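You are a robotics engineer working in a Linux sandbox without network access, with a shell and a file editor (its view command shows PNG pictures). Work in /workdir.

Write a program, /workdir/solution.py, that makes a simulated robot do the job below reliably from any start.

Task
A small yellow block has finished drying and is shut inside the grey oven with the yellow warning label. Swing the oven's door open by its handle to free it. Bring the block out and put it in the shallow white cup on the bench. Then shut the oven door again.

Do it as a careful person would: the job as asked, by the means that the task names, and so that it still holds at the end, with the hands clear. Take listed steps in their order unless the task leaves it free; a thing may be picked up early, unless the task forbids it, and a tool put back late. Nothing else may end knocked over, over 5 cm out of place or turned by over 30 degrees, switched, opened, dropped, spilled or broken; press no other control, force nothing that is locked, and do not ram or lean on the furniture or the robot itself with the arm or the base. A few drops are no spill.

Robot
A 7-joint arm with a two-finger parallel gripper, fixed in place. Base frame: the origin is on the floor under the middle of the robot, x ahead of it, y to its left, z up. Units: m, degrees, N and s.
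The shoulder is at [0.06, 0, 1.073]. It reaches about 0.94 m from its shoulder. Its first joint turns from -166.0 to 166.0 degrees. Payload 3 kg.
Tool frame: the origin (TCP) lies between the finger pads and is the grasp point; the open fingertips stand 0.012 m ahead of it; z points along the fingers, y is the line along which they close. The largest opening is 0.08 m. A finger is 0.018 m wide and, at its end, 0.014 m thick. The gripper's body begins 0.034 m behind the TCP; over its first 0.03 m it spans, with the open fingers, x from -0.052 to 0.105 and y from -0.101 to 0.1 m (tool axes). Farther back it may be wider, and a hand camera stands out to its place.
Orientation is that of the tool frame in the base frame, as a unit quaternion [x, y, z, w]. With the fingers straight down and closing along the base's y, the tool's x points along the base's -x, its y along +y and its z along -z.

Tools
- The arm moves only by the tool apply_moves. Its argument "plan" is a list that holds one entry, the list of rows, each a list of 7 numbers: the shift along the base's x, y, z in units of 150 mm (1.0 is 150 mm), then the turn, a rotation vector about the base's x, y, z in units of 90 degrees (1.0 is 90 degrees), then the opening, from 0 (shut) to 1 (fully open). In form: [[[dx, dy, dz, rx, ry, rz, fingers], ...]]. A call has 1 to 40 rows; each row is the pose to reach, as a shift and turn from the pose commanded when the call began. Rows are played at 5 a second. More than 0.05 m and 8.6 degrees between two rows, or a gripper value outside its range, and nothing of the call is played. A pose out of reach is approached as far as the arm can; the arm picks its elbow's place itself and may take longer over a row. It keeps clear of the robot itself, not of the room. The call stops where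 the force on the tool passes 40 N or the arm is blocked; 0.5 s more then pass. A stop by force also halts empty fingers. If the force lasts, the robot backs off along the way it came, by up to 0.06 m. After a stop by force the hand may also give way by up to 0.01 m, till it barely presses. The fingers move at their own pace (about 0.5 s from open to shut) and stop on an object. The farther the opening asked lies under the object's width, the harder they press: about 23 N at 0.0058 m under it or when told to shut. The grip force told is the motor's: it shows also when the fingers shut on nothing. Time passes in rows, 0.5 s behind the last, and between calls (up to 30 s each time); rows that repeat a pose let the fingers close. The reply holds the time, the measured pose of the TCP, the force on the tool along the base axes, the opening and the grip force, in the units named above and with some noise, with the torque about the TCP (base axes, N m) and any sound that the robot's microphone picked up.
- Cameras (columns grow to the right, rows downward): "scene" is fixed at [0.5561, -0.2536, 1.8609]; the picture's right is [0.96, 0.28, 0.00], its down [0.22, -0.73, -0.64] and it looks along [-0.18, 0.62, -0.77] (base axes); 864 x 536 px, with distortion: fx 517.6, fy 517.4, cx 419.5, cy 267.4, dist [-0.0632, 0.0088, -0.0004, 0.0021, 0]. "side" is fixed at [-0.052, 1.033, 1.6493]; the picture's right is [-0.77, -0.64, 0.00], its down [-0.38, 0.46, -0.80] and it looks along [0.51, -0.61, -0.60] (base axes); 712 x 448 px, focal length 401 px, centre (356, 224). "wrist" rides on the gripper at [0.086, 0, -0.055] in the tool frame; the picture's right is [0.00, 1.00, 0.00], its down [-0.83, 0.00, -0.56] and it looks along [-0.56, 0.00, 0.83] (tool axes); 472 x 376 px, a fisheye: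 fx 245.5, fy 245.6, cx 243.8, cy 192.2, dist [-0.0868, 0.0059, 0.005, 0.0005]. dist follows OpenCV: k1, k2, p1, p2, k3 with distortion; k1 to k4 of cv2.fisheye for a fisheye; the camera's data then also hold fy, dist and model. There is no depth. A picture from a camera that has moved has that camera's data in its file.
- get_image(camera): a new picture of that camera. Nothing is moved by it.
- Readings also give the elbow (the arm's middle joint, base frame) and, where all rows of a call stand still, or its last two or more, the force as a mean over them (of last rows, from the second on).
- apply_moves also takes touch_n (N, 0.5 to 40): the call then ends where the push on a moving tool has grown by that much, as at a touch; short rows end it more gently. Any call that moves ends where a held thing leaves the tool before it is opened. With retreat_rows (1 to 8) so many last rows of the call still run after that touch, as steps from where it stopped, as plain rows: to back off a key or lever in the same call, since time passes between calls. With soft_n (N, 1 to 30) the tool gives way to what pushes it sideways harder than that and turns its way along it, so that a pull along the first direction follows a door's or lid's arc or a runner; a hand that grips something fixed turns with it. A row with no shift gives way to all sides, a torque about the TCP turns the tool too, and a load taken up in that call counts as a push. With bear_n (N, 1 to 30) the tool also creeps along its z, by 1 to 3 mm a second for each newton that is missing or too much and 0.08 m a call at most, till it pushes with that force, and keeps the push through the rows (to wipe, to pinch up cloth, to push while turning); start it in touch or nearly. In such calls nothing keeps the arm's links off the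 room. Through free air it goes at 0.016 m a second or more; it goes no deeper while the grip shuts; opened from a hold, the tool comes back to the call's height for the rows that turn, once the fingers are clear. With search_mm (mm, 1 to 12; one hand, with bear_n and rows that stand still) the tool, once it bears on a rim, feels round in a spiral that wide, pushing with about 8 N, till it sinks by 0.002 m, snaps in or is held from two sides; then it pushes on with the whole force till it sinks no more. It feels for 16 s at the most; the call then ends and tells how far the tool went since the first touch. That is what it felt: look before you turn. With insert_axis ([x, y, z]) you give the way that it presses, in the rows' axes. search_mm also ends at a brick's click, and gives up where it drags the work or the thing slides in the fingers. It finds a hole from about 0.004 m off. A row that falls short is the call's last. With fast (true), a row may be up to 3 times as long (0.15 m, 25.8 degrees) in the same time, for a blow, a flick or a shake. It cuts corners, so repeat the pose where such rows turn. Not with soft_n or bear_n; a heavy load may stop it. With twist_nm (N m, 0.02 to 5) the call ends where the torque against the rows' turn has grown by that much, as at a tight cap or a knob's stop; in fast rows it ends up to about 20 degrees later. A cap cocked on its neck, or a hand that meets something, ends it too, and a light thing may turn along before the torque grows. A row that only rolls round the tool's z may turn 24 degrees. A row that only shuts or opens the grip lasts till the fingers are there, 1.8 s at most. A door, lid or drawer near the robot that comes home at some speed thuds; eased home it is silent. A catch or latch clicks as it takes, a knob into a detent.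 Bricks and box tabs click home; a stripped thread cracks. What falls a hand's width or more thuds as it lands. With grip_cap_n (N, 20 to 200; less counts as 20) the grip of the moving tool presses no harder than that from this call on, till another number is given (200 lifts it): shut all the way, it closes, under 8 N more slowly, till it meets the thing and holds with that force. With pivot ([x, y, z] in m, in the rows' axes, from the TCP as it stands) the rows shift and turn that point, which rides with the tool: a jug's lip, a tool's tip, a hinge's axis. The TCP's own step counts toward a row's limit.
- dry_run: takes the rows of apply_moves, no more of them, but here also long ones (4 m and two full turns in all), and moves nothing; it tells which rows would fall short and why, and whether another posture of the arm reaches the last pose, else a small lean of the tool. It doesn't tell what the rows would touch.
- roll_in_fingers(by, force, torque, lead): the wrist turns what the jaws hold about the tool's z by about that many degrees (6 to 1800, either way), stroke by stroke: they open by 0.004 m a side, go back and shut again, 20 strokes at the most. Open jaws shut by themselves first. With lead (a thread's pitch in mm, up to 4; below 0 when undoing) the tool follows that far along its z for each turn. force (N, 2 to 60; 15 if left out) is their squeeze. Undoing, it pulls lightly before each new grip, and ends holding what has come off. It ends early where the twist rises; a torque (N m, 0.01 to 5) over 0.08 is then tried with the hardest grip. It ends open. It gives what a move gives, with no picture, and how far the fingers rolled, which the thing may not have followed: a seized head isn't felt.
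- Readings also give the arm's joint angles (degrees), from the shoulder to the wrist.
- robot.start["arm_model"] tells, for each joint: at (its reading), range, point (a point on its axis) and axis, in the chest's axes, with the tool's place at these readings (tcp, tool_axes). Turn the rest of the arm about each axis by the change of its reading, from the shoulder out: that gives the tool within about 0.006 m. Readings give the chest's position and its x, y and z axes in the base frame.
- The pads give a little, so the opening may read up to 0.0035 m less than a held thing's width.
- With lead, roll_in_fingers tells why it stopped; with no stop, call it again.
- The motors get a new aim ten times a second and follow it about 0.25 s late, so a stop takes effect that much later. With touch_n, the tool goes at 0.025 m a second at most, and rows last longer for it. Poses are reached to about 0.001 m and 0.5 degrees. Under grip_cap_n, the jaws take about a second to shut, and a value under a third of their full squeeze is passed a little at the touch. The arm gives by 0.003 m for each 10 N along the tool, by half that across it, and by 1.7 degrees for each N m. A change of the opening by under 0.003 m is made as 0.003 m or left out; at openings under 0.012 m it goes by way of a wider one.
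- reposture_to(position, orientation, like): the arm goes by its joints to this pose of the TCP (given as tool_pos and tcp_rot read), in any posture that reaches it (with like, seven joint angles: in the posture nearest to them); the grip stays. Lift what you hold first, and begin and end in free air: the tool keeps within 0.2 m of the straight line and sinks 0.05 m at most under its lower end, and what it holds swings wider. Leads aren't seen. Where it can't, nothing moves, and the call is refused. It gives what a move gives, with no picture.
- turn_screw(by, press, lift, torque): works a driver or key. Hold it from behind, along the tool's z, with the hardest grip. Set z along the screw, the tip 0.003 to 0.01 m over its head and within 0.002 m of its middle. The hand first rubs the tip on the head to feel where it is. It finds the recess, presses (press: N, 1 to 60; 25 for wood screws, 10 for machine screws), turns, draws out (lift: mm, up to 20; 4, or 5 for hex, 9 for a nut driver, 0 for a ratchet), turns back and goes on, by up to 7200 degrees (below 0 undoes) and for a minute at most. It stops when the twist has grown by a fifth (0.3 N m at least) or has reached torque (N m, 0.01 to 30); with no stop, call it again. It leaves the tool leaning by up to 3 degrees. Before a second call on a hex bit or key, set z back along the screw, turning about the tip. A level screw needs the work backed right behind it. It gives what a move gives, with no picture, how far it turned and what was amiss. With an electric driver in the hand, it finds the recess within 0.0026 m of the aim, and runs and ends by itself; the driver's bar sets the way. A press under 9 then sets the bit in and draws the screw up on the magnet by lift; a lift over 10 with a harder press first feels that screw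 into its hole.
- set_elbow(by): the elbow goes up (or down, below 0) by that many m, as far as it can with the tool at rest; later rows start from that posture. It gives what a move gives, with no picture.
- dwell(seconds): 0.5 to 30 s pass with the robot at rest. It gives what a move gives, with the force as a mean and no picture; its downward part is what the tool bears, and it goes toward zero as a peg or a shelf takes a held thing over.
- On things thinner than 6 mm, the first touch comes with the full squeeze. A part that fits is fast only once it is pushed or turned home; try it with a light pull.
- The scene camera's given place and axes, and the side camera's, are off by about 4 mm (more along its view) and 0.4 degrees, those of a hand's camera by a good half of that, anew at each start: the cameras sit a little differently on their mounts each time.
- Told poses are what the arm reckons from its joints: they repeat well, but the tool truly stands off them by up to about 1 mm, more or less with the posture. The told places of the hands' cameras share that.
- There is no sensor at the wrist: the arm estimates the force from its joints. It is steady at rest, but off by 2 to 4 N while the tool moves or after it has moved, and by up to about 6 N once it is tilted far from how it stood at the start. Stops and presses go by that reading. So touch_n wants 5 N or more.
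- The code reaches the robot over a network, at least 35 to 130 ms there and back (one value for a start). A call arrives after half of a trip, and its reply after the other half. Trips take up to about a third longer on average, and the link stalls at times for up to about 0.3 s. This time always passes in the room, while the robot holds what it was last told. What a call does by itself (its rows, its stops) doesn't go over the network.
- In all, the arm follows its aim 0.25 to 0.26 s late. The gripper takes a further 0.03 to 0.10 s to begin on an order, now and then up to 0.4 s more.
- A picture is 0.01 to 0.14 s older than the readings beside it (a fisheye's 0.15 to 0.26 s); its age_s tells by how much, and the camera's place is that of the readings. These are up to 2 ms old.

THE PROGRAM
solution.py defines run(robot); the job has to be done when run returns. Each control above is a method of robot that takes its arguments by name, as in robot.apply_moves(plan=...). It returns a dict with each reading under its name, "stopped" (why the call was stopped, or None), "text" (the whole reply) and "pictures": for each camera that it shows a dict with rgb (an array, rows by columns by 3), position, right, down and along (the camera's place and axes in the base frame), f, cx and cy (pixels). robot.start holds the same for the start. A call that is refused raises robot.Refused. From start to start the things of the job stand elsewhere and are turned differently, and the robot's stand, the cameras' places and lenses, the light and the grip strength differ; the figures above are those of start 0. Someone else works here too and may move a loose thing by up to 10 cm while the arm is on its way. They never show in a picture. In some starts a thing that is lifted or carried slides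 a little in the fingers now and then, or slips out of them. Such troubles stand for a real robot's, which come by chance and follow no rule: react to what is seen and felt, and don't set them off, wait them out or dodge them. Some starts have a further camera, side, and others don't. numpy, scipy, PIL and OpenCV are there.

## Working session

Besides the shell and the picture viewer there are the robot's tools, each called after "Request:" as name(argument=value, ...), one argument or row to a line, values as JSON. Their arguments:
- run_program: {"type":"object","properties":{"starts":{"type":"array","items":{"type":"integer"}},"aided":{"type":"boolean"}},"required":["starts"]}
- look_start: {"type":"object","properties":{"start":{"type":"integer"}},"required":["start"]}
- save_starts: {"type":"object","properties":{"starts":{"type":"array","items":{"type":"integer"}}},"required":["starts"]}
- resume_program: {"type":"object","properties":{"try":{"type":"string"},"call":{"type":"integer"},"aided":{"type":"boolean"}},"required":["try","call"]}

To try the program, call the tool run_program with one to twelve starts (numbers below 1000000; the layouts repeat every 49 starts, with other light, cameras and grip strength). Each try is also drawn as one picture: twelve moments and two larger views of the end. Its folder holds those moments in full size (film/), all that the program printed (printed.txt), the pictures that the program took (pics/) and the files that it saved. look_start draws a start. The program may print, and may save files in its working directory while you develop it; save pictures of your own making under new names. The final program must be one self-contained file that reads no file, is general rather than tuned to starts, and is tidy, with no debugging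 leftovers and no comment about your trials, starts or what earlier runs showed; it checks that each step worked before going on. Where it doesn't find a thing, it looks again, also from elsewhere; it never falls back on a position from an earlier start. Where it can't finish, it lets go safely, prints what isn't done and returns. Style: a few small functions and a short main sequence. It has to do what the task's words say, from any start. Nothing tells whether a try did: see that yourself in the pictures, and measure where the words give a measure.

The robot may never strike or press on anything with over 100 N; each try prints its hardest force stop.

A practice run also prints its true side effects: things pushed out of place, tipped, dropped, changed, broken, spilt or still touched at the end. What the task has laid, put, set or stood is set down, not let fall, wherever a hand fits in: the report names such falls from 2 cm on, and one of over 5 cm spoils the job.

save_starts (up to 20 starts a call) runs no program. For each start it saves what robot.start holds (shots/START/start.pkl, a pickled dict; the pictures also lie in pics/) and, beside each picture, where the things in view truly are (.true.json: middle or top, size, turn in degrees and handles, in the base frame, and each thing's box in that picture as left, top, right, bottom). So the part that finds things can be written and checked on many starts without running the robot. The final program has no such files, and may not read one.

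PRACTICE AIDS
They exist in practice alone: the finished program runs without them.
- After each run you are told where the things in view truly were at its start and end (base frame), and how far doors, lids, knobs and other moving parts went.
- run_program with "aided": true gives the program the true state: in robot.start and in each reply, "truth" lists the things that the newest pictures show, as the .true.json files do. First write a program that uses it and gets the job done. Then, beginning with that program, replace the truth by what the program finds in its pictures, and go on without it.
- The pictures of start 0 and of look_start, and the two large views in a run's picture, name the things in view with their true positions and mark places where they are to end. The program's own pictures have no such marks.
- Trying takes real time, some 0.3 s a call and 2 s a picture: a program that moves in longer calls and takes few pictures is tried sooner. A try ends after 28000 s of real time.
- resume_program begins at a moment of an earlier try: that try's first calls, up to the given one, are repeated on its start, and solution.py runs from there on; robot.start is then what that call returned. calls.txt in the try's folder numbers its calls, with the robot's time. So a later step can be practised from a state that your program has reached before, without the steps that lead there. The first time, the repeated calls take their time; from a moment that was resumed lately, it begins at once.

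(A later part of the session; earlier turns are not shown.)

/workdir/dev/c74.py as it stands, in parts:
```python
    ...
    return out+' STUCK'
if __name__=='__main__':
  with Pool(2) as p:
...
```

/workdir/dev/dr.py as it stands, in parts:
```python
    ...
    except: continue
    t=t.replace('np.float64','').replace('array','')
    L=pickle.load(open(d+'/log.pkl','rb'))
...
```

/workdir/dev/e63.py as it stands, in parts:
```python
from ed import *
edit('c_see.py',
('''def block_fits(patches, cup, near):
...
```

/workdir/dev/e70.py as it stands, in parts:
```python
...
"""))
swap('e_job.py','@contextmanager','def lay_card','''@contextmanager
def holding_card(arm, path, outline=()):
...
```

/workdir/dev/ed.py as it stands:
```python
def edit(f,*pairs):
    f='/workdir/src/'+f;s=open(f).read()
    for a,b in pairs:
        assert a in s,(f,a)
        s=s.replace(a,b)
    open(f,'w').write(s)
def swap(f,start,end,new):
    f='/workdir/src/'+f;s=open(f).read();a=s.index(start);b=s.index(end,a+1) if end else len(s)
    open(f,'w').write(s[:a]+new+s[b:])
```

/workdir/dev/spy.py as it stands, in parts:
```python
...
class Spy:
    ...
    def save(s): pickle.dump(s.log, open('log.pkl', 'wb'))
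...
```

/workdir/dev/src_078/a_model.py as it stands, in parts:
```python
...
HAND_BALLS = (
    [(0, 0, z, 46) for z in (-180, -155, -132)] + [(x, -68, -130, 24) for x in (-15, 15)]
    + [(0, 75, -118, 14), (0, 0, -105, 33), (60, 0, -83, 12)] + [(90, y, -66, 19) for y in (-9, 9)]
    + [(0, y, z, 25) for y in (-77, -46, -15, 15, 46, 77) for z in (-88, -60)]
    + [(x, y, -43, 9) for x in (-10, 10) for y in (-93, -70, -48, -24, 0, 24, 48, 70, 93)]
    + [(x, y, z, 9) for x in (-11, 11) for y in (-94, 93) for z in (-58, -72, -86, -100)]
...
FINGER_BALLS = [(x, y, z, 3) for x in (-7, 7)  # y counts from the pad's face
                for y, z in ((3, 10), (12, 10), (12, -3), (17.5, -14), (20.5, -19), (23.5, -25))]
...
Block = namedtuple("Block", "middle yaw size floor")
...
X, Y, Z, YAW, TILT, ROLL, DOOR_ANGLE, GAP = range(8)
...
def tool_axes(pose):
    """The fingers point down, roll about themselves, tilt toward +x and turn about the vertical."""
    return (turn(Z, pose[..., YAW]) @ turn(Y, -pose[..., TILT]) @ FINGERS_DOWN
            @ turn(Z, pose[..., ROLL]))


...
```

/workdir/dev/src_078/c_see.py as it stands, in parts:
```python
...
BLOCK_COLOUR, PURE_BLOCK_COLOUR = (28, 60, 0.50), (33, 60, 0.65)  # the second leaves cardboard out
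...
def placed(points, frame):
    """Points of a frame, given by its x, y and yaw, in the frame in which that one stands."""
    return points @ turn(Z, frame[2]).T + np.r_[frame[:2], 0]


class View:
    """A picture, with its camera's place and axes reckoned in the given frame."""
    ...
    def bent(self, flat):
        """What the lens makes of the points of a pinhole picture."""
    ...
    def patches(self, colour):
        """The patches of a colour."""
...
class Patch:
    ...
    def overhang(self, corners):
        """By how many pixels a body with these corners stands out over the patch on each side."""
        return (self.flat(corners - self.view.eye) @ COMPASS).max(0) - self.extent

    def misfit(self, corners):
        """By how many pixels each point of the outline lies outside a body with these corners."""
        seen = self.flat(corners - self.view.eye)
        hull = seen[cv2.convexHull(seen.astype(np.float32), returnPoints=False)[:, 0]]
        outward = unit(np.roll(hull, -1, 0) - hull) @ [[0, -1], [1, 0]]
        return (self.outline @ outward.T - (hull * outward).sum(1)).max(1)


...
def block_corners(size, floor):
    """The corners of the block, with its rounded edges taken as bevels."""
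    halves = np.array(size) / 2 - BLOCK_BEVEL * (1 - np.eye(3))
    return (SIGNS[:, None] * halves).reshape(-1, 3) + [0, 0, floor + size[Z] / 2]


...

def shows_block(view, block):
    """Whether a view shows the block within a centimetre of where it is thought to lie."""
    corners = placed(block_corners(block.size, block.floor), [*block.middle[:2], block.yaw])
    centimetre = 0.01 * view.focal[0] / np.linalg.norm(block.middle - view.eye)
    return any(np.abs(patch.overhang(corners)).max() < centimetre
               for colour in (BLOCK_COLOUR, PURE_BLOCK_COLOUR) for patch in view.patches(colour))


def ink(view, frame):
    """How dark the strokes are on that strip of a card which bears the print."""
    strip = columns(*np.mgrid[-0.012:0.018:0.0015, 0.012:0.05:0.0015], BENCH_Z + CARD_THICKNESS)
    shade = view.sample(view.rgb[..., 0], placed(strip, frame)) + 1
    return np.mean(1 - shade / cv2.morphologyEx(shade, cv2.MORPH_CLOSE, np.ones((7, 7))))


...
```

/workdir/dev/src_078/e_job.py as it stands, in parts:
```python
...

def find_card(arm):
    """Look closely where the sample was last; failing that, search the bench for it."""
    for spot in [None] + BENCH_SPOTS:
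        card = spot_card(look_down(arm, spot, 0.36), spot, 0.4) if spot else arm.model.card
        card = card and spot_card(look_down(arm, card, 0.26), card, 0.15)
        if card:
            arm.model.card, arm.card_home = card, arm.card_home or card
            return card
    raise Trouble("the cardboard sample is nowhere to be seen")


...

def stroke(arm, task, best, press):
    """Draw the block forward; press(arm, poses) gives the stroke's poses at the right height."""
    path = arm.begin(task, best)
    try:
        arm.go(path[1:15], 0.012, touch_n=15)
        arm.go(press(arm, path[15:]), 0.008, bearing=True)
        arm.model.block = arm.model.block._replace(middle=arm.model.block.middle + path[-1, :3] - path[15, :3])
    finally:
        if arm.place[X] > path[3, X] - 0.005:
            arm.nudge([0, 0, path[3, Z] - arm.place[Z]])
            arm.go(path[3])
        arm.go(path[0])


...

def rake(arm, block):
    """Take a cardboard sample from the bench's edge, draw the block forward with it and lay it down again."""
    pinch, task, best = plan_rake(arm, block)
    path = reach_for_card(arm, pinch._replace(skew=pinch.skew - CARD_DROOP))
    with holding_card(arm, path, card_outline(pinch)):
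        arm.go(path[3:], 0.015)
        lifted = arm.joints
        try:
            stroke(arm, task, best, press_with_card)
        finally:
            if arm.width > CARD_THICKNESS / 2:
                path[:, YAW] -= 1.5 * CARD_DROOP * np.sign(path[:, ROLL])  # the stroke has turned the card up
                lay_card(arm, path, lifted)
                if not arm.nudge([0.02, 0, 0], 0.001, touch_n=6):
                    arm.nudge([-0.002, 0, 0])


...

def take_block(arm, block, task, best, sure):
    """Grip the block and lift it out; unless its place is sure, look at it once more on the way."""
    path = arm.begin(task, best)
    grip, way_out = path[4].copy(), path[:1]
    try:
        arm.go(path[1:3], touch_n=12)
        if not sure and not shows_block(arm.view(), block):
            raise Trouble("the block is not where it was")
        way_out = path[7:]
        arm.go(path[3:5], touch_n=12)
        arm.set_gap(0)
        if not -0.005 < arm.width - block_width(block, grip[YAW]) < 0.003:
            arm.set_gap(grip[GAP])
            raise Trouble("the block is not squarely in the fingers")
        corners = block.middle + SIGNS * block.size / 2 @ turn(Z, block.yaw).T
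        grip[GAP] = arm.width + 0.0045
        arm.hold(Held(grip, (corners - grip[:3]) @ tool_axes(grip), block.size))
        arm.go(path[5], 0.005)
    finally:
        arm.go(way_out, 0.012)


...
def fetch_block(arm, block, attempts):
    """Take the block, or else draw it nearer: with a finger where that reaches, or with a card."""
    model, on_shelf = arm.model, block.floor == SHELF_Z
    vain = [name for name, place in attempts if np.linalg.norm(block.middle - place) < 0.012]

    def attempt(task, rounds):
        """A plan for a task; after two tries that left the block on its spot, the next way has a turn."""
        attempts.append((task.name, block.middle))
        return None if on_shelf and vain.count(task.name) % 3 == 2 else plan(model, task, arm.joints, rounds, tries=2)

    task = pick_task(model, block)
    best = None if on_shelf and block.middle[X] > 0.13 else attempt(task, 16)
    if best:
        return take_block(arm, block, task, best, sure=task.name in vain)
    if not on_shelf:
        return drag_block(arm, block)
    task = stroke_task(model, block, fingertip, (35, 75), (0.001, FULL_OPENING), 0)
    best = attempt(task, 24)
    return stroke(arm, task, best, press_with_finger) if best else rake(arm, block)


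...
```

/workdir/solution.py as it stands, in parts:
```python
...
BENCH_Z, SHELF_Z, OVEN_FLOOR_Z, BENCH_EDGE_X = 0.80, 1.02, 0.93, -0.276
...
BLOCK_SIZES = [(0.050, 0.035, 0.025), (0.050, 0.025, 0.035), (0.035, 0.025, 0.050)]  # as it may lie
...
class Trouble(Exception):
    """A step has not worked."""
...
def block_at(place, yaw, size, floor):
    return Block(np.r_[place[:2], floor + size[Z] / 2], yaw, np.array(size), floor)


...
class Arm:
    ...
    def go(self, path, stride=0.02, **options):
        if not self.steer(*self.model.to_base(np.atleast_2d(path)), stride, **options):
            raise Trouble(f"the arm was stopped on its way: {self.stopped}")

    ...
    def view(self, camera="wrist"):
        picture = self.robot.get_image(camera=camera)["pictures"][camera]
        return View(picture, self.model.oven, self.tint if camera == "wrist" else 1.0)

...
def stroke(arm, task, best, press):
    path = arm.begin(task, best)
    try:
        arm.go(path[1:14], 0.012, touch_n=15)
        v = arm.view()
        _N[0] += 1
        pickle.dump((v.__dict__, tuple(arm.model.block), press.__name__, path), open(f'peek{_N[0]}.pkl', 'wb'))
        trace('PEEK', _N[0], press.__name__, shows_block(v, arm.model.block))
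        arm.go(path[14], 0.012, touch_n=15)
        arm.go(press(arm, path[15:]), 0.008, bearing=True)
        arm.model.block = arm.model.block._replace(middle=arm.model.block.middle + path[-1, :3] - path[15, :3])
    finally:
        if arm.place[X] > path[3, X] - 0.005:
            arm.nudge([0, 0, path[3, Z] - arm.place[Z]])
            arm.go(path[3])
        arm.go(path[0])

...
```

Request:
run_program(
  starts=[409,418,419,426,427,432,435,436,411,421,424,442],
)

```text
start 409: the program ran to its end; ended at 117 s after 61 calls; force stops 0; side effects: none; picture: runs/086_start409/film.png
truly, at the start (base frame, m): drying oven door middle [0.769, 0.102, 1.073], turned to 0.0 degrees (shut 0.0, open 110.0); glue cup top [0.656, 0.279, 0.804], turned 67.0 degrees
truly, at the end (base frame, m): drying oven door middle [0.555, -0.159, 1.073], turned to 105.2 degrees (shut 0.0, open 110.0); glue block middle [0.829, 0.054, 1.032], turned 155.0 degrees; glue cup top [0.656, 0.279, 0.804], turned 67.0 degrees; drying oven power switch middle [0.773, 0.25, 0.864], turned to -12.0 degrees (shut -12.0, open 12.0); glue cup middle [0.656, 0.279, 0.823], turned 67.0 degrees; board sample middle [0.588, -0.23, 0.802], turned -90.0 degrees
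truly, parts that move: drying oven door turns from 0 (shut) to 110 (open) degrees: 0 at the start, 0 to 105.2 on the way, 105.2 at the end; small made-up carton front flap turns from 0 (shut) to 150 (open) degrees: 100 at the start, 100 to 100 on the way, 100 at the end; drying oven power switch turns from -12 (shut) to 12 (open) degrees: -12 at the start, -12 to -12 on the way, -12 at the end; sample balance side door slides from 0 (shut) to 108 (open) mm: 0 at the start, 0 to 0 on the way, 0 at the end; sample clamp lever turns from 0 (shut) to 80 (open) degrees: 0 at the start, 0 to 0 on the way, 0 at the end; small made-up carton right flap turns from 0 (shut) to 150 (open) degrees: 100 at the start, 100 to 100 on the way, 100 at the end; drying oven wall switch turns from -12 (shut) to 12 (open) degrees: 12 at the start, 12 to 12 on the way, 12 at the end

start 418: the program ran to its end; ended at 118 s after 62 calls; force stops 0; side effects: none; picture: runs/086_start418/film.png
truly, at the start (base frame, m): drying oven door middle [0.819, 0.102, 1.073], turned to 0.0 degrees (shut 0.0, open 110.0); glue cup top [0.631, 0.682, 0.804], turned -128.0 degrees
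truly, at the end (base frame, m): drying oven door middle [0.605, -0.158, 1.073], turned to 104.9 degrees (shut 0.0, open 110.0); glue block middle [0.878, 0.115, 1.032], turned -157.0 degrees; glue cup top [0.631, 0.682, 0.804], turned -128.0 degrees; drying oven power switch middle [0.823, 0.25, 0.864], turned to -12.0 degrees (shut -12.0, open 12.0); sample balance side door middle [0.898, 0.539, 0.992], slid to 0.0 (shut 0.0, open 0.108)
truly, parts that move: drying oven door turns from 0 (shut) to 110 (open) degrees: 0 at the start, 0 to 104.9 on the way, 104.9 at the end; small made-up carton front flap turns from 0 (shut) to 150 (open) degrees: 100 at the start, 100 to 100 on the way, 100 at the end; drying oven power switch turns from -12 (shut) to 12 (open) degrees: -12 at the start, -12 to -12 on the way, -12 at the end; small made-up carton right flap turns from 0 (shut) to 150 (open) degrees: 100 at the start, 100 to 100 on the way, 100 at the end; sample balance side door slides from 0 (shut) to 108 (open) mm: 0 at the start, 0 to 0 on the way, 0 at the end; sample balance tare button slides from 0 (shut) to 2 (open) mm: -0 at the start, -0 to -0 on the way, -0 at the end; sample clamp lever turns from 0 (shut) to 80 (open) degrees: 0 at the start, 0 to 0 on the way, 0 at the end

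start 419: the program ran to its end; ended at 514 s after 230 calls; force stops 0; side effects: sample was pushed out of place; picture: runs/086_start419/film.png
truly, at the start (base frame, m): drying oven door middle [0.769, 0.102, 1.073], turned to 0.0 degrees (shut 0.0, open 110.0); glue cup top [0.625, 0.443, 0.804], turned -44.0 degrees
truly, at the end (base frame, m): drying oven door middle [0.555, -0.158, 1.073], turned to 104.9 degrees (shut 0.0, open 110.0); glue block middle [0.835, 0.055, 1.032], turned -64.0 degrees; glue cup top [0.625, 0.443, 0.804], turned -44.0 degrees; drying oven power switch middle [0.773, 0.25, 0.864], turned to -12.0 degrees (shut -12.0, open 12.0); board sample middle [0.531, 0.098, 0.802], turned -24.0 degrees
truly, parts that move: drying oven door turns from 0 (shut) to 110 (open) degrees: 0 at the start, 0 to 104.9 on the way, 104.9 at the end; small made-up carton front flap turns from 0 (shut) to 150 (open) degrees: 100 at the start, 100 to 100 on the way, 100 at the end; drying oven power switch turns from -12 (shut) to 12 (open) degrees: -12 at the start, -12 to -12 on the way, -12 at the end; small made-up carton right flap turns from 0 (shut) to 150 (open) degrees: 100 at the start, 100 to 100 on the way, 100 at the end; sample balance side door slides from 0 (shut) to 108 (open) mm: 0 at the start, 0 to 0 on the way, 0 at the end; sample balance tare button slides from 0 (shut) to 2 (open) mm: -0 at the start, -0 to -0 on the way, -0 at the end; sample clamp lever turns from 0 (shut) to 80 (open) degrees: 0 at the start, 0 to 0 on the way, 0 at the end; drying oven wall switch turns from -12 (shut) to 12 (open) degrees: 12 at the start, 12 to 12 on the way, 12 at the end

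start 426: the program ran to its end; ended at 126 s after 66 calls; force stops 0; side effects: none; picture: runs/086_start426/film.png
truly, at the start (base frame, m): drying oven door middle [0.348, 0.519, 1.073], turned to 0.0 degrees (shut 0.0, open 110.0); glue cup top [0.016, 0.591, 0.804], turned 129.0 degrees; small made-up carton front flap middle [0.31, 0.744, 1.554], turned to 100.0 degrees (shut 0.0, open 150.0); small made-up carton middle [0.31, 0.818, 1.47], turned 0.0 degrees; foam sample middle [0.03, 0.818, 1.435]; small made-up carton left flap middle [0.216, 0.818, 1.548], turned to 100.0 degrees (shut 0.0, open 150.0)
truly, at the end (base frame, m): drying oven door middle [0.531, 0.302, 1.073], turned to 83.8 degrees (shut 0.0, open 110.0); glue block middle [0.368, 0.57, 1.032], turned -58.0 degrees; drying oven power switch middle [0.2, 0.523, 0.864], turned to -12.0 degrees (shut -12.0, open 12.0); glue cup middle [0.016, 0.591, 0.823], turned 129.0 degrees
truly, parts that move: drying oven door turns from 0 (shut) to 110 (open) degrees: 0 at the start, 0 to 83.8 on the way, 83.8 at the end; small made-up carton front flap turns from 0 (shut) to 150 (open) degrees: 100 at the start, 100 to 100 on the way, 100 at the end; small made-up carton left flap turns from 0 (shut) to 150 (open) degrees: 100 at the start, 100 to 100 on the way, 100 at the end; drying oven power switch turns from -12 (shut) to 12 (open) degrees: -12 at the start, -12 to -12 on the way, -12 at the end; sample balance side door slides from 0 (shut) to 108 (open) mm: 0 at the start, 0 to 0 on the way, 0 at the end; sample balance tare button slides from 0 (shut) to 2 (open) mm: -0 at the start, -0 to -0 on the way, -0 at the end; drying oven wall switch turns from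 -12 (shut) to 12 (open) degrees: 12 at the start, 12 to 12 on the way, 12 at the end

start 427: the program ran to its end; ended at 117 s after 64 calls; force stops 0; side effects: none; picture: runs/086_start427/film.png
truly, at the start (base frame, m): drying oven door middle [0.398, 0.669, 1.073], turned to 0.0 degrees (shut 0.0, open 110.0); glue cup top [0.111, 0.65, 0.804], turned 85.0 degrees
truly, at the end (base frame, m): drying oven door middle [0.565, 0.454, 1.073], turned to 79.5 degrees (shut 0.0, open 110.0); glue block middle [0.326, 0.734, 1.032], turned -39.0 degrees; glue cup top [0.111, 0.65, 0.804], turned 85.0 degrees; drying oven power switch middle [0.25, 0.673, 0.864], turned to -12.0 degrees (shut -12.0, open 12.0); glue cup middle [0.111, 0.65, 0.823], turned 85.0 degrees; sample balance side door middle [-0.039, 0.748, 0.992], slid to 0.0 (shut 0.0, open 0.108); sample balance tare button middle [-0.08, 0.629, 0.861], slid to -0.0 (shut 0.0, open 0.002)
truly, parts that move: drying oven door turns from 0 (shut) to 110 (open) degrees: 0 at the start, 0 to 79.5 on the way, 79.5 at the end; drying oven power switch turns from -12 (shut) to 12 (open) degrees: -12 at the start, -12 to -12 on the way, -12 at the end; small made-up carton right flap turns from 0 (shut) to 150 (open) degrees: 100 at the start, 100 to 100 on the way, 100 at the end; sample balance side door slides from 0 (shut) to 108 (open) mm: 0 at the start, 0 to 0 on the way, 0 at the end; sample balance tare button slides from 0 (shut) to 2 (open) mm: -0 at the start, -0 to -0 on the way, -0 at the end; small made-up carton front flap turns from 0 (shut) to 150 (open) degrees: 100 at the start, 100 to 100 on the way, 100 at the end

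start 432: the program ran to its end; ended at 106 s after 59 calls; force stops 0; side effects: none; picture: runs/086_start432/film.png
truly, at the start (base frame, m): drying oven door middle [0.769, -0.198, 1.073], turned to 0.0 degrees (shut 0.0, open 110.0); glue cup top [0.81, 0.118, 0.804], turned -134.0 degrees
truly, at the end (base frame, m): drying oven door middle [0.551, -0.386, 1.073], turned to 85.1 degrees (shut 0.0, open 110.0); glue block middle [0.825, -0.157, 1.032], turned 61.0 degrees; glue cup top [0.81, 0.118, 0.804], turned -134.0 degrees; drying oven power switch middle [0.773, -0.05, 0.864], turned to -12.0 degrees (shut -12.0, open 12.0); glue cup middle [0.81, 0.118, 0.823], turned -134.0 degrees; sample balance side door middle [0.848, 0.239, 0.992], slid to 0.0 (shut 0.0, open 0.108)
truly, parts that move: drying oven door turns from 0 (shut) to 110 (open) degrees: 0 at the start, 0 to 85.1 on the way, 85.1 at the end; small made-up carton front flap turns from 0 (shut) to 150 (open) degrees: 100 at the start, 100 to 100 on the way, 100 at the end; drying oven power switch turns from -12 (shut) to 12 (open) degrees: -12 at the start, -12 to -12 on the way, -12 at the end; sample balance side door slides from 0 (shut) to 108 (open) mm: 0 at the start, 0 to 0 on the way, 0 at the end; sample balance tare button slides from 0 (shut) to 2 (open) mm: -0 at the start, -0 to -0 on the way, -0 at the end

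start 435: the program ran to its end; ended at 119 s after 62 calls; force stops 0; side effects: none; picture: runs/086_start435/film.png
truly, at the start (base frame, m): drying oven door middle [0.769, 0.152, 1.073], turned to 0.0 degrees (shut 0.0, open 110.0); glue cup top [0.708, 0.525, 0.804], turned -146.0 degrees
truly, at the end (base frame, m): drying oven door middle [0.555, -0.109, 1.073], turned to 105.1 degrees (shut 0.0, open 110.0); glue block middle [0.826, 0.109, 1.032], turned 135.0 degrees; glue cup top [0.708, 0.525, 0.804], turned -146.0 degrees; drying oven power switch middle [0.773, 0.3, 0.864], turned to -12.0 degrees (shut -12.0, open 12.0); board sample middle [0.588, -0.18, 0.802], turned -90.0 degrees
truly, parts that move: drying oven door turns from 0 (shut) to 110 (open) degrees: 0 at the start, 0 to 105.1 on the way, 105.1 at the end; small made-up carton front flap turns from 0 (shut) to 150 (open) degrees: 100 at the start, 100 to 100 on the way, 100 at the end; drying oven power switch turns from -12 (shut) to 12 (open) degrees: -12 at the start, -12 to -12 on the way, -12 at the end; small made-up carton right flap turns from 0 (shut) to 150 (open) degrees: 100 at the start, 100 to 100 on the way, 100 at the end; sample balance side door slides from 0 (shut) to 108 (open) mm: 0 at the start, 0 to 0 on the way, 0 at the end; sample balance tare button slides from 0 (shut) to 2 (open) mm: -0 at the start, -0 to -0 on the way, -0 at the end; sample clamp lever turns from 0 (shut) to 80 (open) degrees: 0 at the start, 0 to 0 on the way, 0 at the end

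start 436: the program ran to its end; ended at 113 s after 61 calls; force stops 0; side effects: none; picture: runs/086_start436/film.png
truly, at the start (base frame, m): drying oven door middle [0.819, 0.102, 1.073], turned to 0.0 degrees (shut 0.0, open 110.0); glue cup top [0.596, 0.37, 0.804], turned 144.0 degrees
truly, at the end (base frame, m): drying oven door middle [0.605, -0.159, 1.073], turned to 105.1 degrees (shut 0.0, open 110.0); glue block middle [0.88, 0.058, 1.032], turned 98.0 degrees; glue cup top [0.596, 0.37, 0.804], turned 144.0 degrees; drying oven power switch middle [0.823, 0.25, 0.864], turned to -12.0 degrees (shut -12.0, open 12.0); board sample middle [0.638, -0.23, 0.802], turned -90.0 degrees
truly, parts that move: drying oven door turns from 0 (shut) to 110 (open) degrees: 0 at the start, 0 to 105.1 on the way, 105.1 at the end; small made-up carton front flap turns from 0 (shut) to 150 (open) degrees: 100 at the start, 100 to 100 on the way, 100 at the end; drying oven power switch turns from -12 (shut) to 12 (open) degrees: -12 at the start, -12 to -12 on the way, -12 at the end; sample balance side door slides from 0 (shut) to 108 (open) mm: 0 at the start, 0 to 0 on the way, 0 at the end; sample balance tare button slides from 0 (shut) to 2 (open) mm: -0 at the start, -0 to -0 on the way, -0 at the end; sample clamp lever turns from 0 (shut) to 80 (open) degrees: 0 at the start, 0 to 0 on the way, 0 at the end; pressure gauge needle turns from 0 (shut) to 270 (open) degrees: -0 at the start, -0 to -0 on the way, -0 at the end; drying oven wall switch turns from -12 (shut) to 12 (open) degrees: 12 at the start, 12 to 12 on the way, 12 at the end

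start 411: the program ran to its end; ended at 408 s after 178 calls; force stops 0; side effects: sample was pushed out of place; picture: runs/086_start411/film.png
truly, at the start (base frame, m): drying oven door middle [0.869, 0.152, 1.073], turned to 0.0 degrees (shut 0.0, open 110.0); glue cup top [0.734, 0.408, 0.804], turned -107.0 degrees
truly, at the end (base frame, m): drying oven door middle [0.655, -0.109, 1.073], turned to 105.1 degrees (shut 0.0, open 110.0); glue block middle [0.934, 0.109, 1.032], turned 172.0 degrees; glue cup top [0.734, 0.408, 0.804], turned -107.0 degrees; drying oven power switch middle [0.873, 0.3, 0.864], turned to -12.0 degrees (shut -12.0, open 12.0); board sample middle [0.627, 0.142, 0.802], turned -88.0 degrees; glue cup middle [0.734, 0.408, 0.823], turned -107.0 degrees
truly, parts that move: drying oven door turns from 0 (shut) to 110 (open) degrees: 0 at the start, 0 to 105.2 on the way, 105.1 at the end; small made-up carton front flap turns from 0 (shut) to 150 (open) degrees: 100 at the start, 100 to 100 on the way, 100 at the end; drying oven power switch turns from -12 (shut) to 12 (open) degrees: -12 at the start, -12 to -12 on the way, -12 at the end; sample balance side door slides from 0 (shut) to 108 (open) mm: 0 at the start, 0 to 0 on the way, 0 at the end; sample balance tare button slides from 0 (shut) to 2 (open) mm: -0 at the start, -0 to -0 on the way, -0 at the end; pressure gauge needle turns from 0 (shut) to 270 (open) degrees: -0 at the start, -0 to -0 on the way, -0 at the end; sample clamp lever turns from 0 (shut) to 80 (open) degrees: 0 at the start, 0 to 0 on the way, 0 at the end; drying oven wall switch turns from -12 (shut) to 12 (open) degrees: 12 at the start, 12 to 12 on the way, 12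 at the end

start 421: the program ran to its end; ended at 383 s after 173 calls; force stops 0; side effects: sample was pushed out of place; picture: runs/086_start421/film.png
truly, at the start (base frame, m): drying oven door middle [0.651, -0.506, 1.073], turned to 0.0 degrees (shut 0.0, open 110.0); glue cup top [0.85, -0.243, 0.804], turned 39.0 degrees
truly, at the end (base frame, m): drying oven door middle [0.317, -0.539, 1.073], turned to 104.6 degrees (shut 0.0, open 110.0); glue block middle [0.66, -0.583, 1.032], turned -150.0 degrees; glue cup top [0.85, -0.243, 0.804], turned 39.0 degrees; drying oven power switch middle [0.758, -0.405, 0.864], turned to -12.0 degrees (shut -12.0, open 12.0); board sample middle [0.47, -0.331, 0.802], turned -132.0 degrees
truly, parts that move: drying oven door turns from 0 (shut) to 110 (open) degrees: 0 at the start, 0 to 104.6 on the way, 104.6 at the end; small made-up carton front flap turns from 0 (shut) to 150 (open) degrees: 100 at the start, 100 to 100 on the way, 100 at the end; drying oven power switch turns from -12 (shut) to 12 (open) degrees: -12 at the start, -12 to -12 on the way, -12 at the end; small made-up carton right flap turns from 0 (shut) to 150 (open) degrees: 100 at the start, 100 to 100 on the way, 100 at the end; sample balance side door slides from 0 (shut) to 108 (open) mm: 0 at the start, 0 to 0 on the way, 0 at the end; sample balance tare button slides from 0 (shut) to 2 (open) mm: -0 at the start, -0 to -0 on the way, -0 at the end; drying oven wall switch turns from -12 (shut) to 12 (open) degrees: 12 at the start, 12 to 12 on the way, 12 at the end; pressure gauge needle turns from 0 (shut) to 270 (open) degrees: -0 at the start, -0 to -0 on the way, -0 at the end

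start 424: the program ran to its end; ended at 408 s after 184 calls; force stops 0; side effects: sample was pushed out of place; picture: runs/086_start424/film.png
truly, at the start (base frame, m): drying oven door middle [0.819, 0.152, 1.073], turned to 0.0 degrees (shut 0.0, open 110.0); glue cup top [0.715, 0.455, 0.804], turned -91.0 degrees
truly, at the end (base frame, m): drying oven door middle [0.605, -0.108, 1.073], turned to 104.8 degrees (shut 0.0, open 110.0); glue block middle [0.89, 0.196, 1.032], turned 26.0 degrees; glue cup top [0.715, 0.455, 0.804], turned -91.0 degrees; drying oven power switch middle [0.823, 0.3, 0.864], turned to -12.0 degrees (shut -12.0, open 12.0); glue cup middle [0.715, 0.455, 0.823], turned -91.0 degrees; board sample middle [0.575, 0.144, 0.802], turned -87.0 degrees; sample balance side door middle [0.898, 0.589, 0.992], slid to 0.0 (shut 0.0, open 0.108)
truly, parts that move: drying oven door turns from 0 (shut) to 110 (open) degrees: 0 at the start, 0 to 104.8 on the way, 104.8 at the end; small made-up carton front flap turns from 0 (shut) to 150 (open) degrees: 100 at the start, 100 to 100 on the way, 100 at the end; drying oven power switch turns from -12 (shut) to 12 (open) degrees: -12 at the start, -12 to -12 on the way, -12 at the end; small made-up carton right flap turns from 0 (shut) to 150 (open) degrees: 100 at the start, 100 to 100 on the way, 100 at the end; sample balance side door slides from 0 (shut) to 108 (open) mm: 0 at the start, 0 to 0 on the way, 0 at the end; sample balance tare button slides from 0 (shut) to 2 (open) mm: -0 at the start, -0 to -0 on the way, -0 at the end; sample clamp lever turns from 0 (shut) to 80 (open) degrees: 0 at the start, 0 to 0 on the way, 0 at the end; pressure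 gauge needle turns from 0 (shut) to 270 (open) degrees: -0 at the start, -0 to -0 on the way, -0 at the end

start 442: the program ran to its end; ended at 397 s after 176 calls; force stops 0; side effects: sample was pushed out of place; picture: runs/086_start442/film.png
truly, at the start (base frame, m): drying oven door middle [0.869, 0.152, 1.073], turned to 0.0 degrees (shut 0.0, open 110.0); glue cup top [0.802, 0.45, 0.804], turned 108.0 degrees
truly, at the end (base frame, m): drying oven door middle [0.655, -0.107, 1.073], turned to 104.6 degrees (shut 0.0, open 110.0); glue block middle [0.933, 0.11, 1.032], turned -88.0 degrees; glue cup top [0.802, 0.45, 0.804], turned 108.0 degrees; drying oven power switch middle [0.873, 0.3, 0.864], turned to -12.0 degrees (shut -12.0, open 12.0); board sample middle [0.615, 0.144, 0.802], turned -92.0 degrees; glue cup middle [0.802, 0.45, 0.823], turned 108.0 degrees
truly, parts that move: drying oven door turns from 0 (shut) to 110 (open) degrees: 0 at the start, 0 to 104.6 on the way, 104.6 at the end; small made-up carton front flap turns from 0 (shut) to 150 (open) degrees: 100 at the start, 100 to 100 on the way, 100 at the end; drying oven power switch turns from -12 (shut) to 12 (open) degrees: -12 at the start, -12 to -12 on the way, -12 at the end; sample balance side door slides from 0 (shut) to 108 (open) mm: 0 at the start, 0 to 0 on the way, 0 at the end; sample balance tare button slides from 0 (shut) to 2 (open) mm: -0 at the start, -0 to -0 on the way, -0 at the end; pressure gauge needle turns from 0 (shut) to 270 (open) degrees: -0 at the start, -0 to -0 on the way, -0 at the end; drying oven wall switch turns from -12 (shut) to 12 (open) degrees: 12 at the start, 12 to 12 on the way, 12 at the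 end; pump button slides from 0 (shut) to 3 (open) mm: -0 at the start, -0 to -0 on the way, -0 at the end
```

```bash
cd /workdir && cat > dev/c80.py <<'E'
import sys,glob,pickle,numpy as np,cv2
src=''.join(open(f).read() for f in sorted(glob.glob('/workdir/src/*.py')))
exec(src)
from PIL import Image
def load():
    for f in sorted(glob.glob('/workdir/runs/08[6-9]_*/peek*.pkl')):
        d,b,kind,path=pickle.load(open(f,'rb'))
        v=View.__new__(View); v.__dict__.update(d)
        yield f.split('/')[-2][-3:]+f[-5],v,Block(*b),kind,path
def px(v,p):
    l=(p-v.eye)@v.axes.T
    return v.bent(l[...,:2]/l[...,2:])*v.focal+v.centre
if __name__=='__main__':
    ims=[]
    for n,v,b,kind,path in load():
        im=np.clip(v.rgb*1.6,0,255).astype(np.uint8).copy()
        c=placed(block_corners(b.size,b.floor),[*b.middle[:2],b.yaw])
        h=cv2.convexHull(px(v,c).astype(np.int32)); cv2.polylines(im,[h],True,(0,255,0),1)
        cv2.putText(im,n,(5,20),0,0.7,(255,255,255),2)
        cm=0.01*v.focal[0]/np.linalg.norm(b.middle-v.eye)
        print(n,kind[11:],shows_block(v,b),[[(round(p.misfit(c).max()/cm,1),round(np.abs(p.overhang(c)).max()/cm,1),round(p.radius/cm,1)) for p in v.patches(col) if p.misfit(c).min()<3*cm] for col in (BLOCK_COLOUR,PURE_BLOCK_COLOUR)])
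        ims.append(im)
    while len(ims)%4: ims.append(0*ims[0])
    ims=[cv2.resize(i,(400,320)) for i in ims]
    Image.fromarray(np.vstack([np.hstack(ims[i:i+4]) for i in range(0,len(ims),4)])).save('/workdir/dev/t.png')
E
python dev/c80.py | sed 's/np.float64//g'
```

```text
4091 finger False [[((0.2), (1.7), (2.9))], [((0.1), (1.7), (2.9))]]
4111 card False [[((12.8), (13.1), (15.2))], [((0.1), (4.0), (0.7)), ((0.0), (3.7), (0.7)), ((0.2), (3.1), (2.0))]]
4181 finger False [[((0.0), (5.1), (1.2)), ((0.7), (6.6), (0.3)), ((-0.1), (2.9), (2.3))], [((-0.0), (5.1), (0.8)), ((-0.2), (3.2), (2.0))]]
4191 finger False [[((4.1), (7.3), (2.5))], [((1.5), (7.1), (0.5))]]
4192 card False [[((17.5), (17.6), (16.9))], [((-0.1), (4.1), (1.2)), ((-0.2), (3.3), (1.7))]]
4211 card False [[((17.4), (17.6), (19.4))], [((0.2), (3.8), (2.1)), ((0.2), (4.5), (1.7))]]
4241 card False [[((9.8), (9.8), (13.6))], [((-0.1), (4.5), (0.6)), ((0.1), (3.1), (1.8))]]
4261 finger False [[((-0.4), (3.9), (0.8)), ((0.2), (3.8), (2.2))], [((0.1), (5.4), (0.4)), ((-0.1), (3.9), (1.3))]]
4271 finger False [[((0.2), (2.3), (3.3)), ((1.2), (6.3), (2.0))], [((0.0), (4.4), (1.2)), ((-0.0), (2.5), (2.9))]]
4321 finger False [[((1.1), (5.2), (0.5)), ((0.1), (1.4), (3.1))], [((-0.0), (1.7), (3.0))]]
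4351 finger False [[((0.4), (4.9), (1.2)), ((0.3), (3.9), (1.5)), ((0.1), (2.5), (2.5))], [((0.4), (5.0), (1.0)), ((-0.2), (4.4), (0.6)), ((0.1), (4.4), (1.3)), ((-0.2), (4.4), (1.0))]]
4361 finger False [[((1.2), (7.3), (0.5)), ((0.1), (4.7), (1.9)), ((0.1), (2.8), (2.1))], [((-0.1), (5.2), (0.7)), ((-0.0), (5.1), (1.1)), ((-0.0), (2.9), (2.0))]]
4421 card False [[((17.7), (18.1), (19.0))], [((-0.2), (4.5), (1.0)), ((0.0), (3.4), (2.3))]]
```

View /workdir/dev/t.png

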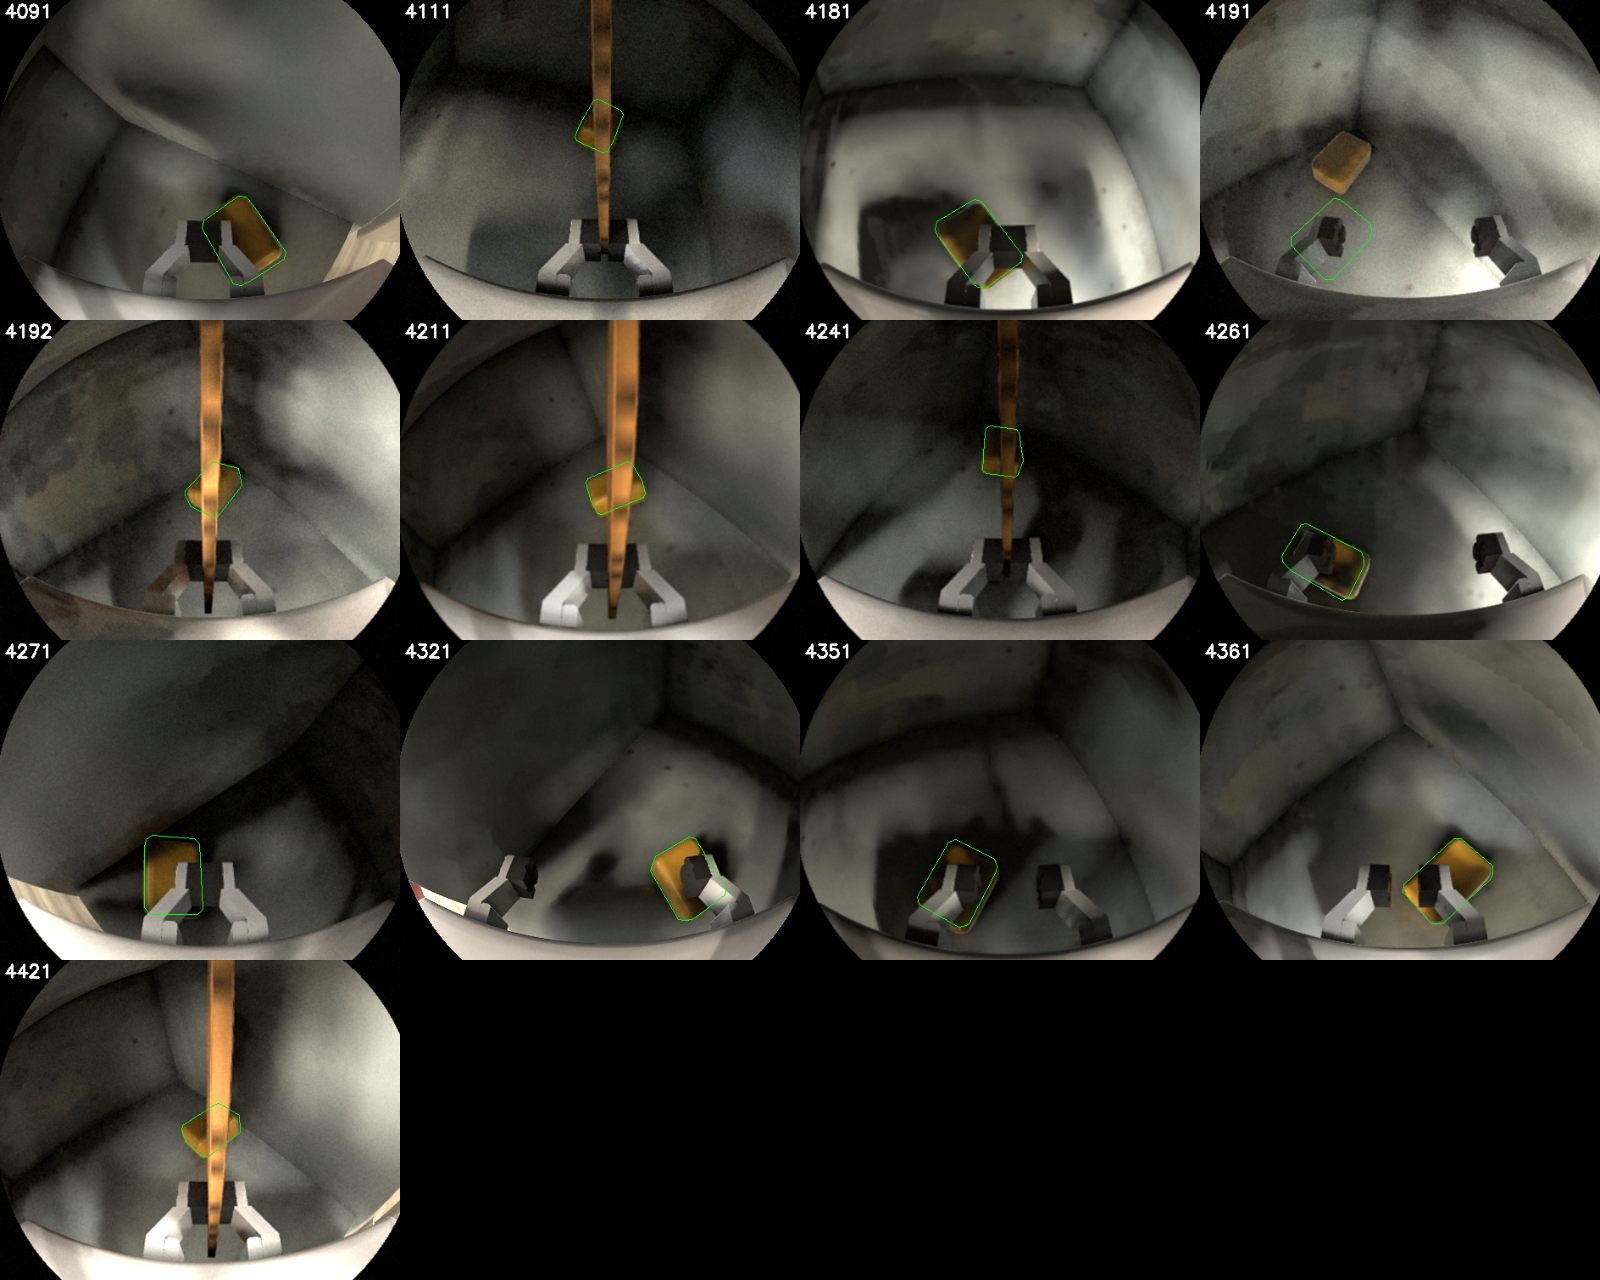

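```bash
cd /workdir && cat > dev/c81.py <<'E'
import sys; sys.path.insert(0,'/workdir/dev')
from c80 import *
H=np.array(HAND_BALLS)/1000
F=np.array([(x,s*y,z,r,s*1000) for s in (-1,1) for x,y,z,r in FINGER_BALLS])/1000
for n,v,b,kind,path in load():
    p=path[13]; R=tool_axes(p)
    pts=H[:,:3]@R.T+p[:3]
    f=(F[:,:3]+np.outer(F[:,4],[0,p[GAP]/2,0]))@R.T+p[:3]
    low=(pts[:,2]-H[:,3]); i=low.argmin()
    print(n,kind[11:],'tilt %.0f roll %.0f'%(p[TILT],p[ROLL]-180),'body over top %.1f mm at x %.3f'%(1000*(low[i]-1.045),pts[i,0]),H[i]*1000,'fingers %.1f'%(1000*((f[:,2]-F[:,3]).min()-1.045)),'roof room %.0f'%(1000*(1.206-(pts[:,2]+H[:,3])[pts[:,0]>-0.02].max())))
E
python dev/c81.py
```

```text
4091 finger tilt 66 roll 28 body over top -15.8 mm at x -0.002 [-10.  93. -43.   9.] fingers 6.3 roof room 15
4111 card tilt 72 roll -22 body over top -5.0 mm at x 0.081 [-10. -93. -43.   9.] fingers 14.7 roof room 7
4181 finger tilt 66 roll -16 body over top -7.3 mm at x 0.077 [-48. -12. -51.   5.] fingers 6.1 roof room 12
4191 finger tilt 75 roll -14 body over top -10.0 mm at x 0.149 [-48. -12. -51.   5.] fingers 5.9 roof room 9
4192 card tilt 82 roll 15 body over top -11.0 mm at x 0.138 [-48.  12. -51.   5.] fingers 20.9 roof room 9
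4211 card tilt 81 roll 19 body over top -10.3 mm at x 0.059 [-48.  12. -51.   5.] fingers 20.3 roof room 9
4241 card tilt 73 roll -11 body over top -10.0 mm at x 0.097 [-48. -12. -51.   5.] fingers 12.6 roof room 9
4261 finger tilt 74 roll -12 body over top -10.6 mm at x 0.159 [-48. -12. -51.   5.] fingers 5.8 roof room 9
4271 finger tilt 65 roll -21 body over top -6.6 mm at x -0.005 [-10. -93. -43.   9.] fingers 6.2 roof room 12
4321 finger tilt 68 roll 5 body over top -8.6 mm at x 0.056 [-48.  12. -51.   5.] fingers 5.7 roof room 11
4351 finger tilt 66 roll -5 body over top -7.6 mm at x 0.078 [-48. -12. -51.   5.] fingers 5.8 roof room 11
4361 finger tilt 69 roll 18 body over top -7.8 mm at x 0.088 [-48.  12. -51.   5.] fingers 6.1 roof room 11
4421 card tilt 82 roll 10 body over top -11.4 mm at x 0.048 [-48.  12. -51.   5.] fingers 21.8 roof room 8
```

```bash
cd /workdir/dev && python - <<'E'
from ed import *
swap('c_see.py','def shows_block(','def ink(','''def shows_block(view, block, hidden):
    """Whether a view shows the block within a centimetre of its place; so much of it may be hidden."""
    corners = placed(block_corners(block.size, block.floor), [*block.middle[:2], block.yaw])
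    pixel = np.linalg.norm(block.middle - view.eye) / view.focal[0]
    overhangs = [pixel * patch.overhang(corners)
                 for colour in (BLOCK_COLOUR, PURE_BLOCK_COLOUR) for patch in view.patches(colour)]
    return any(-0.01 < overhang.min() and overhang.max() < 0.01 + hidden for overhang in overhangs)


''')
edit('e_job.py',
('''def find_card(arm):''','''def check_block(arm, hidden=0.0):
    """Look once more, from where the hand stands, before the block is touched."""
    if not shows_block(arm.view(), arm.model.block, hidden):
        raise Trouble("the block is not where it was")


def find_card(arm):'''),
('''def stroke(arm, task, best, press):
''','''def stroke(arm, task, best, press, sure):
'''),
('''        arm.go(path[1:15], 0.012, touch_n=15)
''','''        arm.go(path[1:14], 0.012, touch_n=15)
        if not sure:
            check_block(arm, hidden=0.04)
        arm.go(path[14], 0.012, touch_n=15)
'''),
('def rake(arm, block):','def rake(arm, block, sure):'),
('stroke(arm, task, best, press_with_card)','stroke(arm, task, best, press_with_card, sure)'),
('''        if not sure and not shows_block(arm.view(), block):
            raise Trouble("the block is not where it was")
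''','''        if not sure:
            check_block(arm)
'''),
('''    vain = [name for name, place in attempts if np.linalg.norm(block.middle - place) < 0.012]
''','''    vain = [name for name, place in attempts if np.linalg.norm(block.middle - place) < 0.012]
    sure = bool(vain)  # the block has been found on this spot before
'''),
('take_block(arm, block, task, best, sure=task.name in vain)','take_block(arm, block, task, best, sure)'),
('stroke(arm, task, best, press_with_finger) if best else rake(arm, block)','stroke(arm, task, best, press_with_finger, sure) if best else rake(arm, block, sure)'),
)
E
cd /workdir && cat > dev/c82.py <<'E'
import sys,json; sys.path.insert(0,'/workdir/dev')
from c80 import *
for n,v,b,kind,path in load():
    r=[]
    for d in (0.02,0.03,0.04,0.05,0.07):
        r.append(sum(shows_block(v,b._replace(middle=b.middle+d*np.array([np.cos(a),np.sin(a),0])),0.04) for a in np.radians([-60,-30,0,30,60])))
    print(n,kind[11:],shows_block(v,b,0.04),'false OK of 5 when the block lies 2,3,4,5,7 cm nearer the mouth than thought:',r)
E
python dev/c82.py; cat src/*.py > solution.py; python dev/unused.py
```

```text
4091 finger True false OK of 5 when the block lies 2,3,4,5,7 cm nearer the mouth than thought: [0, 0, 0, 0, 0]
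4111 card True false OK of 5 when the block lies 2,3,4,5,7 cm nearer the mouth than thought: [4, 3, 2, 1, 0]
4181 finger True false OK of 5 when the block lies 2,3,4,5,7 cm nearer the mouth than thought: [3, 1, 0, 0, 0]
4191 finger False false OK of 5 when the block lies 2,3,4,5,7 cm nearer the mouth than thought: [0, 2, 2, 2, 1]
4192 card True false OK of 5 when the block lies 2,3,4,5,7 cm nearer the mouth than thought: [5, 4, 1, 0, 0]
4211 card True false OK of 5 when the block lies 2,3,4,5,7 cm nearer the mouth than thought: [1, 1, 1, 0, 0]
4241 card True false OK of 5 when the block lies 2,3,4,5,7 cm nearer the mouth than thought: [3, 2, 1, 0, 0]
4261 finger True false OK of 5 when the block lies 2,3,4,5,7 cm nearer the mouth than thought: [3, 1, 0, 0, 0]
4271 finger True false OK of 5 when the block lies 2,3,4,5,7 cm nearer the mouth than thought: [1, 1, 1, 0, 0]
4321 finger True false OK of 5 when the block lies 2,3,4,5,7 cm nearer the mouth than thought: [0, 0, 0, 0, 0]
4351 finger True false OK of 5 when the block lies 2,3,4,5,7 cm nearer the mouth than thought: [5, 5, 3, 0, 0]
4361 finger True false OK of 5 when the block lies 2,3,4,5,7 cm nearer the mouth than thought: [4, 3, 2, 2, 0]
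4421 card True false OK of 5 when the block lies 2,3,4,5,7 cm nearer the mouth than thought: [2, 1, 0, 0, 0]
unused global run
long plan_transfer 28
1493 lines; longest 119 []
[] []
[]
```

```bash
cd /workdir && cat src/*.py dev/spy2.py > solution.py
```

```text
(no output)
```

Request:
run_program(
  starts=[435,419],
)

```text
start 435: the program ran to its end; ended at 256 s after 134 calls; force stops 0; side effects: none; picture: runs/087_start435/film.png
truly, at the start (base frame, m): drying oven door middle [0.769, 0.152, 1.073], turned to 0.0 degrees (shut 0.0, open 110.0); glue cup top [0.708, 0.525, 0.804], turned -146.0 degrees
truly, at the end (base frame, m): drying oven door middle [0.769, 0.152, 1.073], turned to -0.0 degrees (shut 0.0, open 110.0); glue block middle [0.71, 0.529, 0.816], turned -121.0 degrees; glue cup top [0.708, 0.525, 0.804], turned -146.0 degrees; small made-up carton front flap middle [0.994, 0.19, 1.554], turned to 100.0 degrees (shut 0.0, open 150.0); small made-up carton middle [1.068, 0.19, 1.47], turned -90.0 degrees; drying oven power switch middle [0.773, 0.3, 0.864], turned to -12.0 degrees (shut -12.0, open 12.0)
truly, parts that move: drying oven door turns from 0 (shut) to 110 (open) degrees: 0 at the start, 0 to 104.9 on the way, -0 at the end; small made-up carton front flap turns from 0 (shut) to 150 (open) degrees: 100 at the start, 100 to 100 on the way, 100 at the end; drying oven power switch turns from -12 (shut) to 12 (open) degrees: -12 at the start, -12 to -12 on the way, -12 at the end; small made-up carton right flap turns from 0 (shut) to 150 (open) degrees: 100 at the start, 100 to 100 on the way, 100 at the end; sample balance side door slides from 0 (shut) to 108 (open) mm: 0 at the start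, 0 to 0 on the way, 0 at the end; sample balance tare button slides from 0 (shut) to 2 (open) mm: -0 at the start, -0 to -0 on the way, -0 at the end; sample clamp lever turns from 0 (shut) to 80 (open) degrees: 0 at the start, 0 to 0 on the way, 0 at the end; meter switch turns from -12 (shut) to 12 (open) degrees: -12 at the start, -12 to -12 on the way, -12 at the end
The block lies in the cup and the oven is shut.

start 419: the program ran to its end; ended at 825 s after 392 calls; force stops 0; side effects: none; picture: runs/087_start419/film.png
truly, at the start (base frame, m): drying oven door middle [0.769, 0.102, 1.073], turned to 0.0 degrees (shut 0.0, open 110.0); glue cup top [0.625, 0.443, 0.804], turned -44.0 degrees
truly, at the end (base frame, m): drying oven door middle [0.769, 0.102, 1.073], turned to -0.0 degrees (shut 0.0, open 110.0); glue block middle [0.629, 0.443, 0.816], turned 8.0 degrees; glue cup top [0.625, 0.443, 0.804], turned -44.0 degrees; board sample middle [0.594, -0.23, 0.802], turned -90.0 degrees; board sample middle [0.588, -0.43, 0.802], turned -90.0 degrees; pressure gauge needle middle [0.726, -0.415, 0.875], turned to -0.0 degrees (shut 0.0, open 270.0); pump button middle [0.744, -0.53, 0.895], slid to -0.0 (shut 0.0, open 0.003); gauge zero button middle [0.744, -0.59, 0.895], slid to -0.0 (shut 0.0, open 0.003); board sample middle [0.588, -0.63, 0.802], turned -90.0 degrees; board strength tester power switch middle [0.743, -0.655, 0.894], turned to -12.0 degrees (shut -12.0, open 12.0)
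truly, parts that move: drying oven door turns from 0 (shut) to 110 (open) degrees: 0 at the start, 0 to 105 on the way, -0 at the end; small made-up carton front flap turns from 0 (shut) to 150 (open) degrees: 100 at the start, 100 to 100 on the way, 100 at the end; drying oven power switch turns from -12 (shut) to 12 (open) degrees: -12 at the start, -12 to -12 on the way, -12 at the end; sample balance side door slides from 0 (shut) to 108 (open) mm: 0 at the start, 0 to 0 on the way, 0 at the end; sample balance tare button slides from 0 (shut) to 2 (open) mm: -0 at the start, -0 to -0 on the way, -0 at the end; sample clamp lever turns from 0 (shut) to 80 (open) degrees: 0 at the start, 0 to 0 on the way, 0 at the end; small made-up carton right flap turns from 0 (shut) to 150 (open) degrees: 100 at the start, 100 to 100 on the way, 100 at the end; drying oven wall switch turns from -12 (shut) to 12 (open) degrees: 12 at the start, 12 to 12 on the way, 12 at the end
Trouble with the block: the block is not where it was
The block lies in the cup and the oven is shut.
```

```bash
cd /workdir && cat > dev/c83.py <<'E'
import sys,json; sys.path.insert(0,'/workdir/dev')
from c80 import *
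for r,f,h in (('084','066',0.0),('085','069',0.04)):
    p=json.load(open(f'/workdir/runs/{r}_start435/pics/{f}_wrist.json')); p['rgb']=np.array(Image.open(f'/workdir/runs/{r}_start435/pics/{f}_wrist.png').convert('RGB'))
    p['position']=np.array(p['position'])
    print(r,shows_block(View(p,np.zeros(3)),block_at(np.array([0.912,0.106]),135,BLOCK_SIZES[0],SHELF_Z),h))
E
python dev/c83.py; cat src/*.py > solution.py; python dev/unused.py; cp -r src dev/src_088
```

```text
084 True
085 False
unused global run
long plan_transfer 28
1493 lines; longest 119 []
[] []
[]
```

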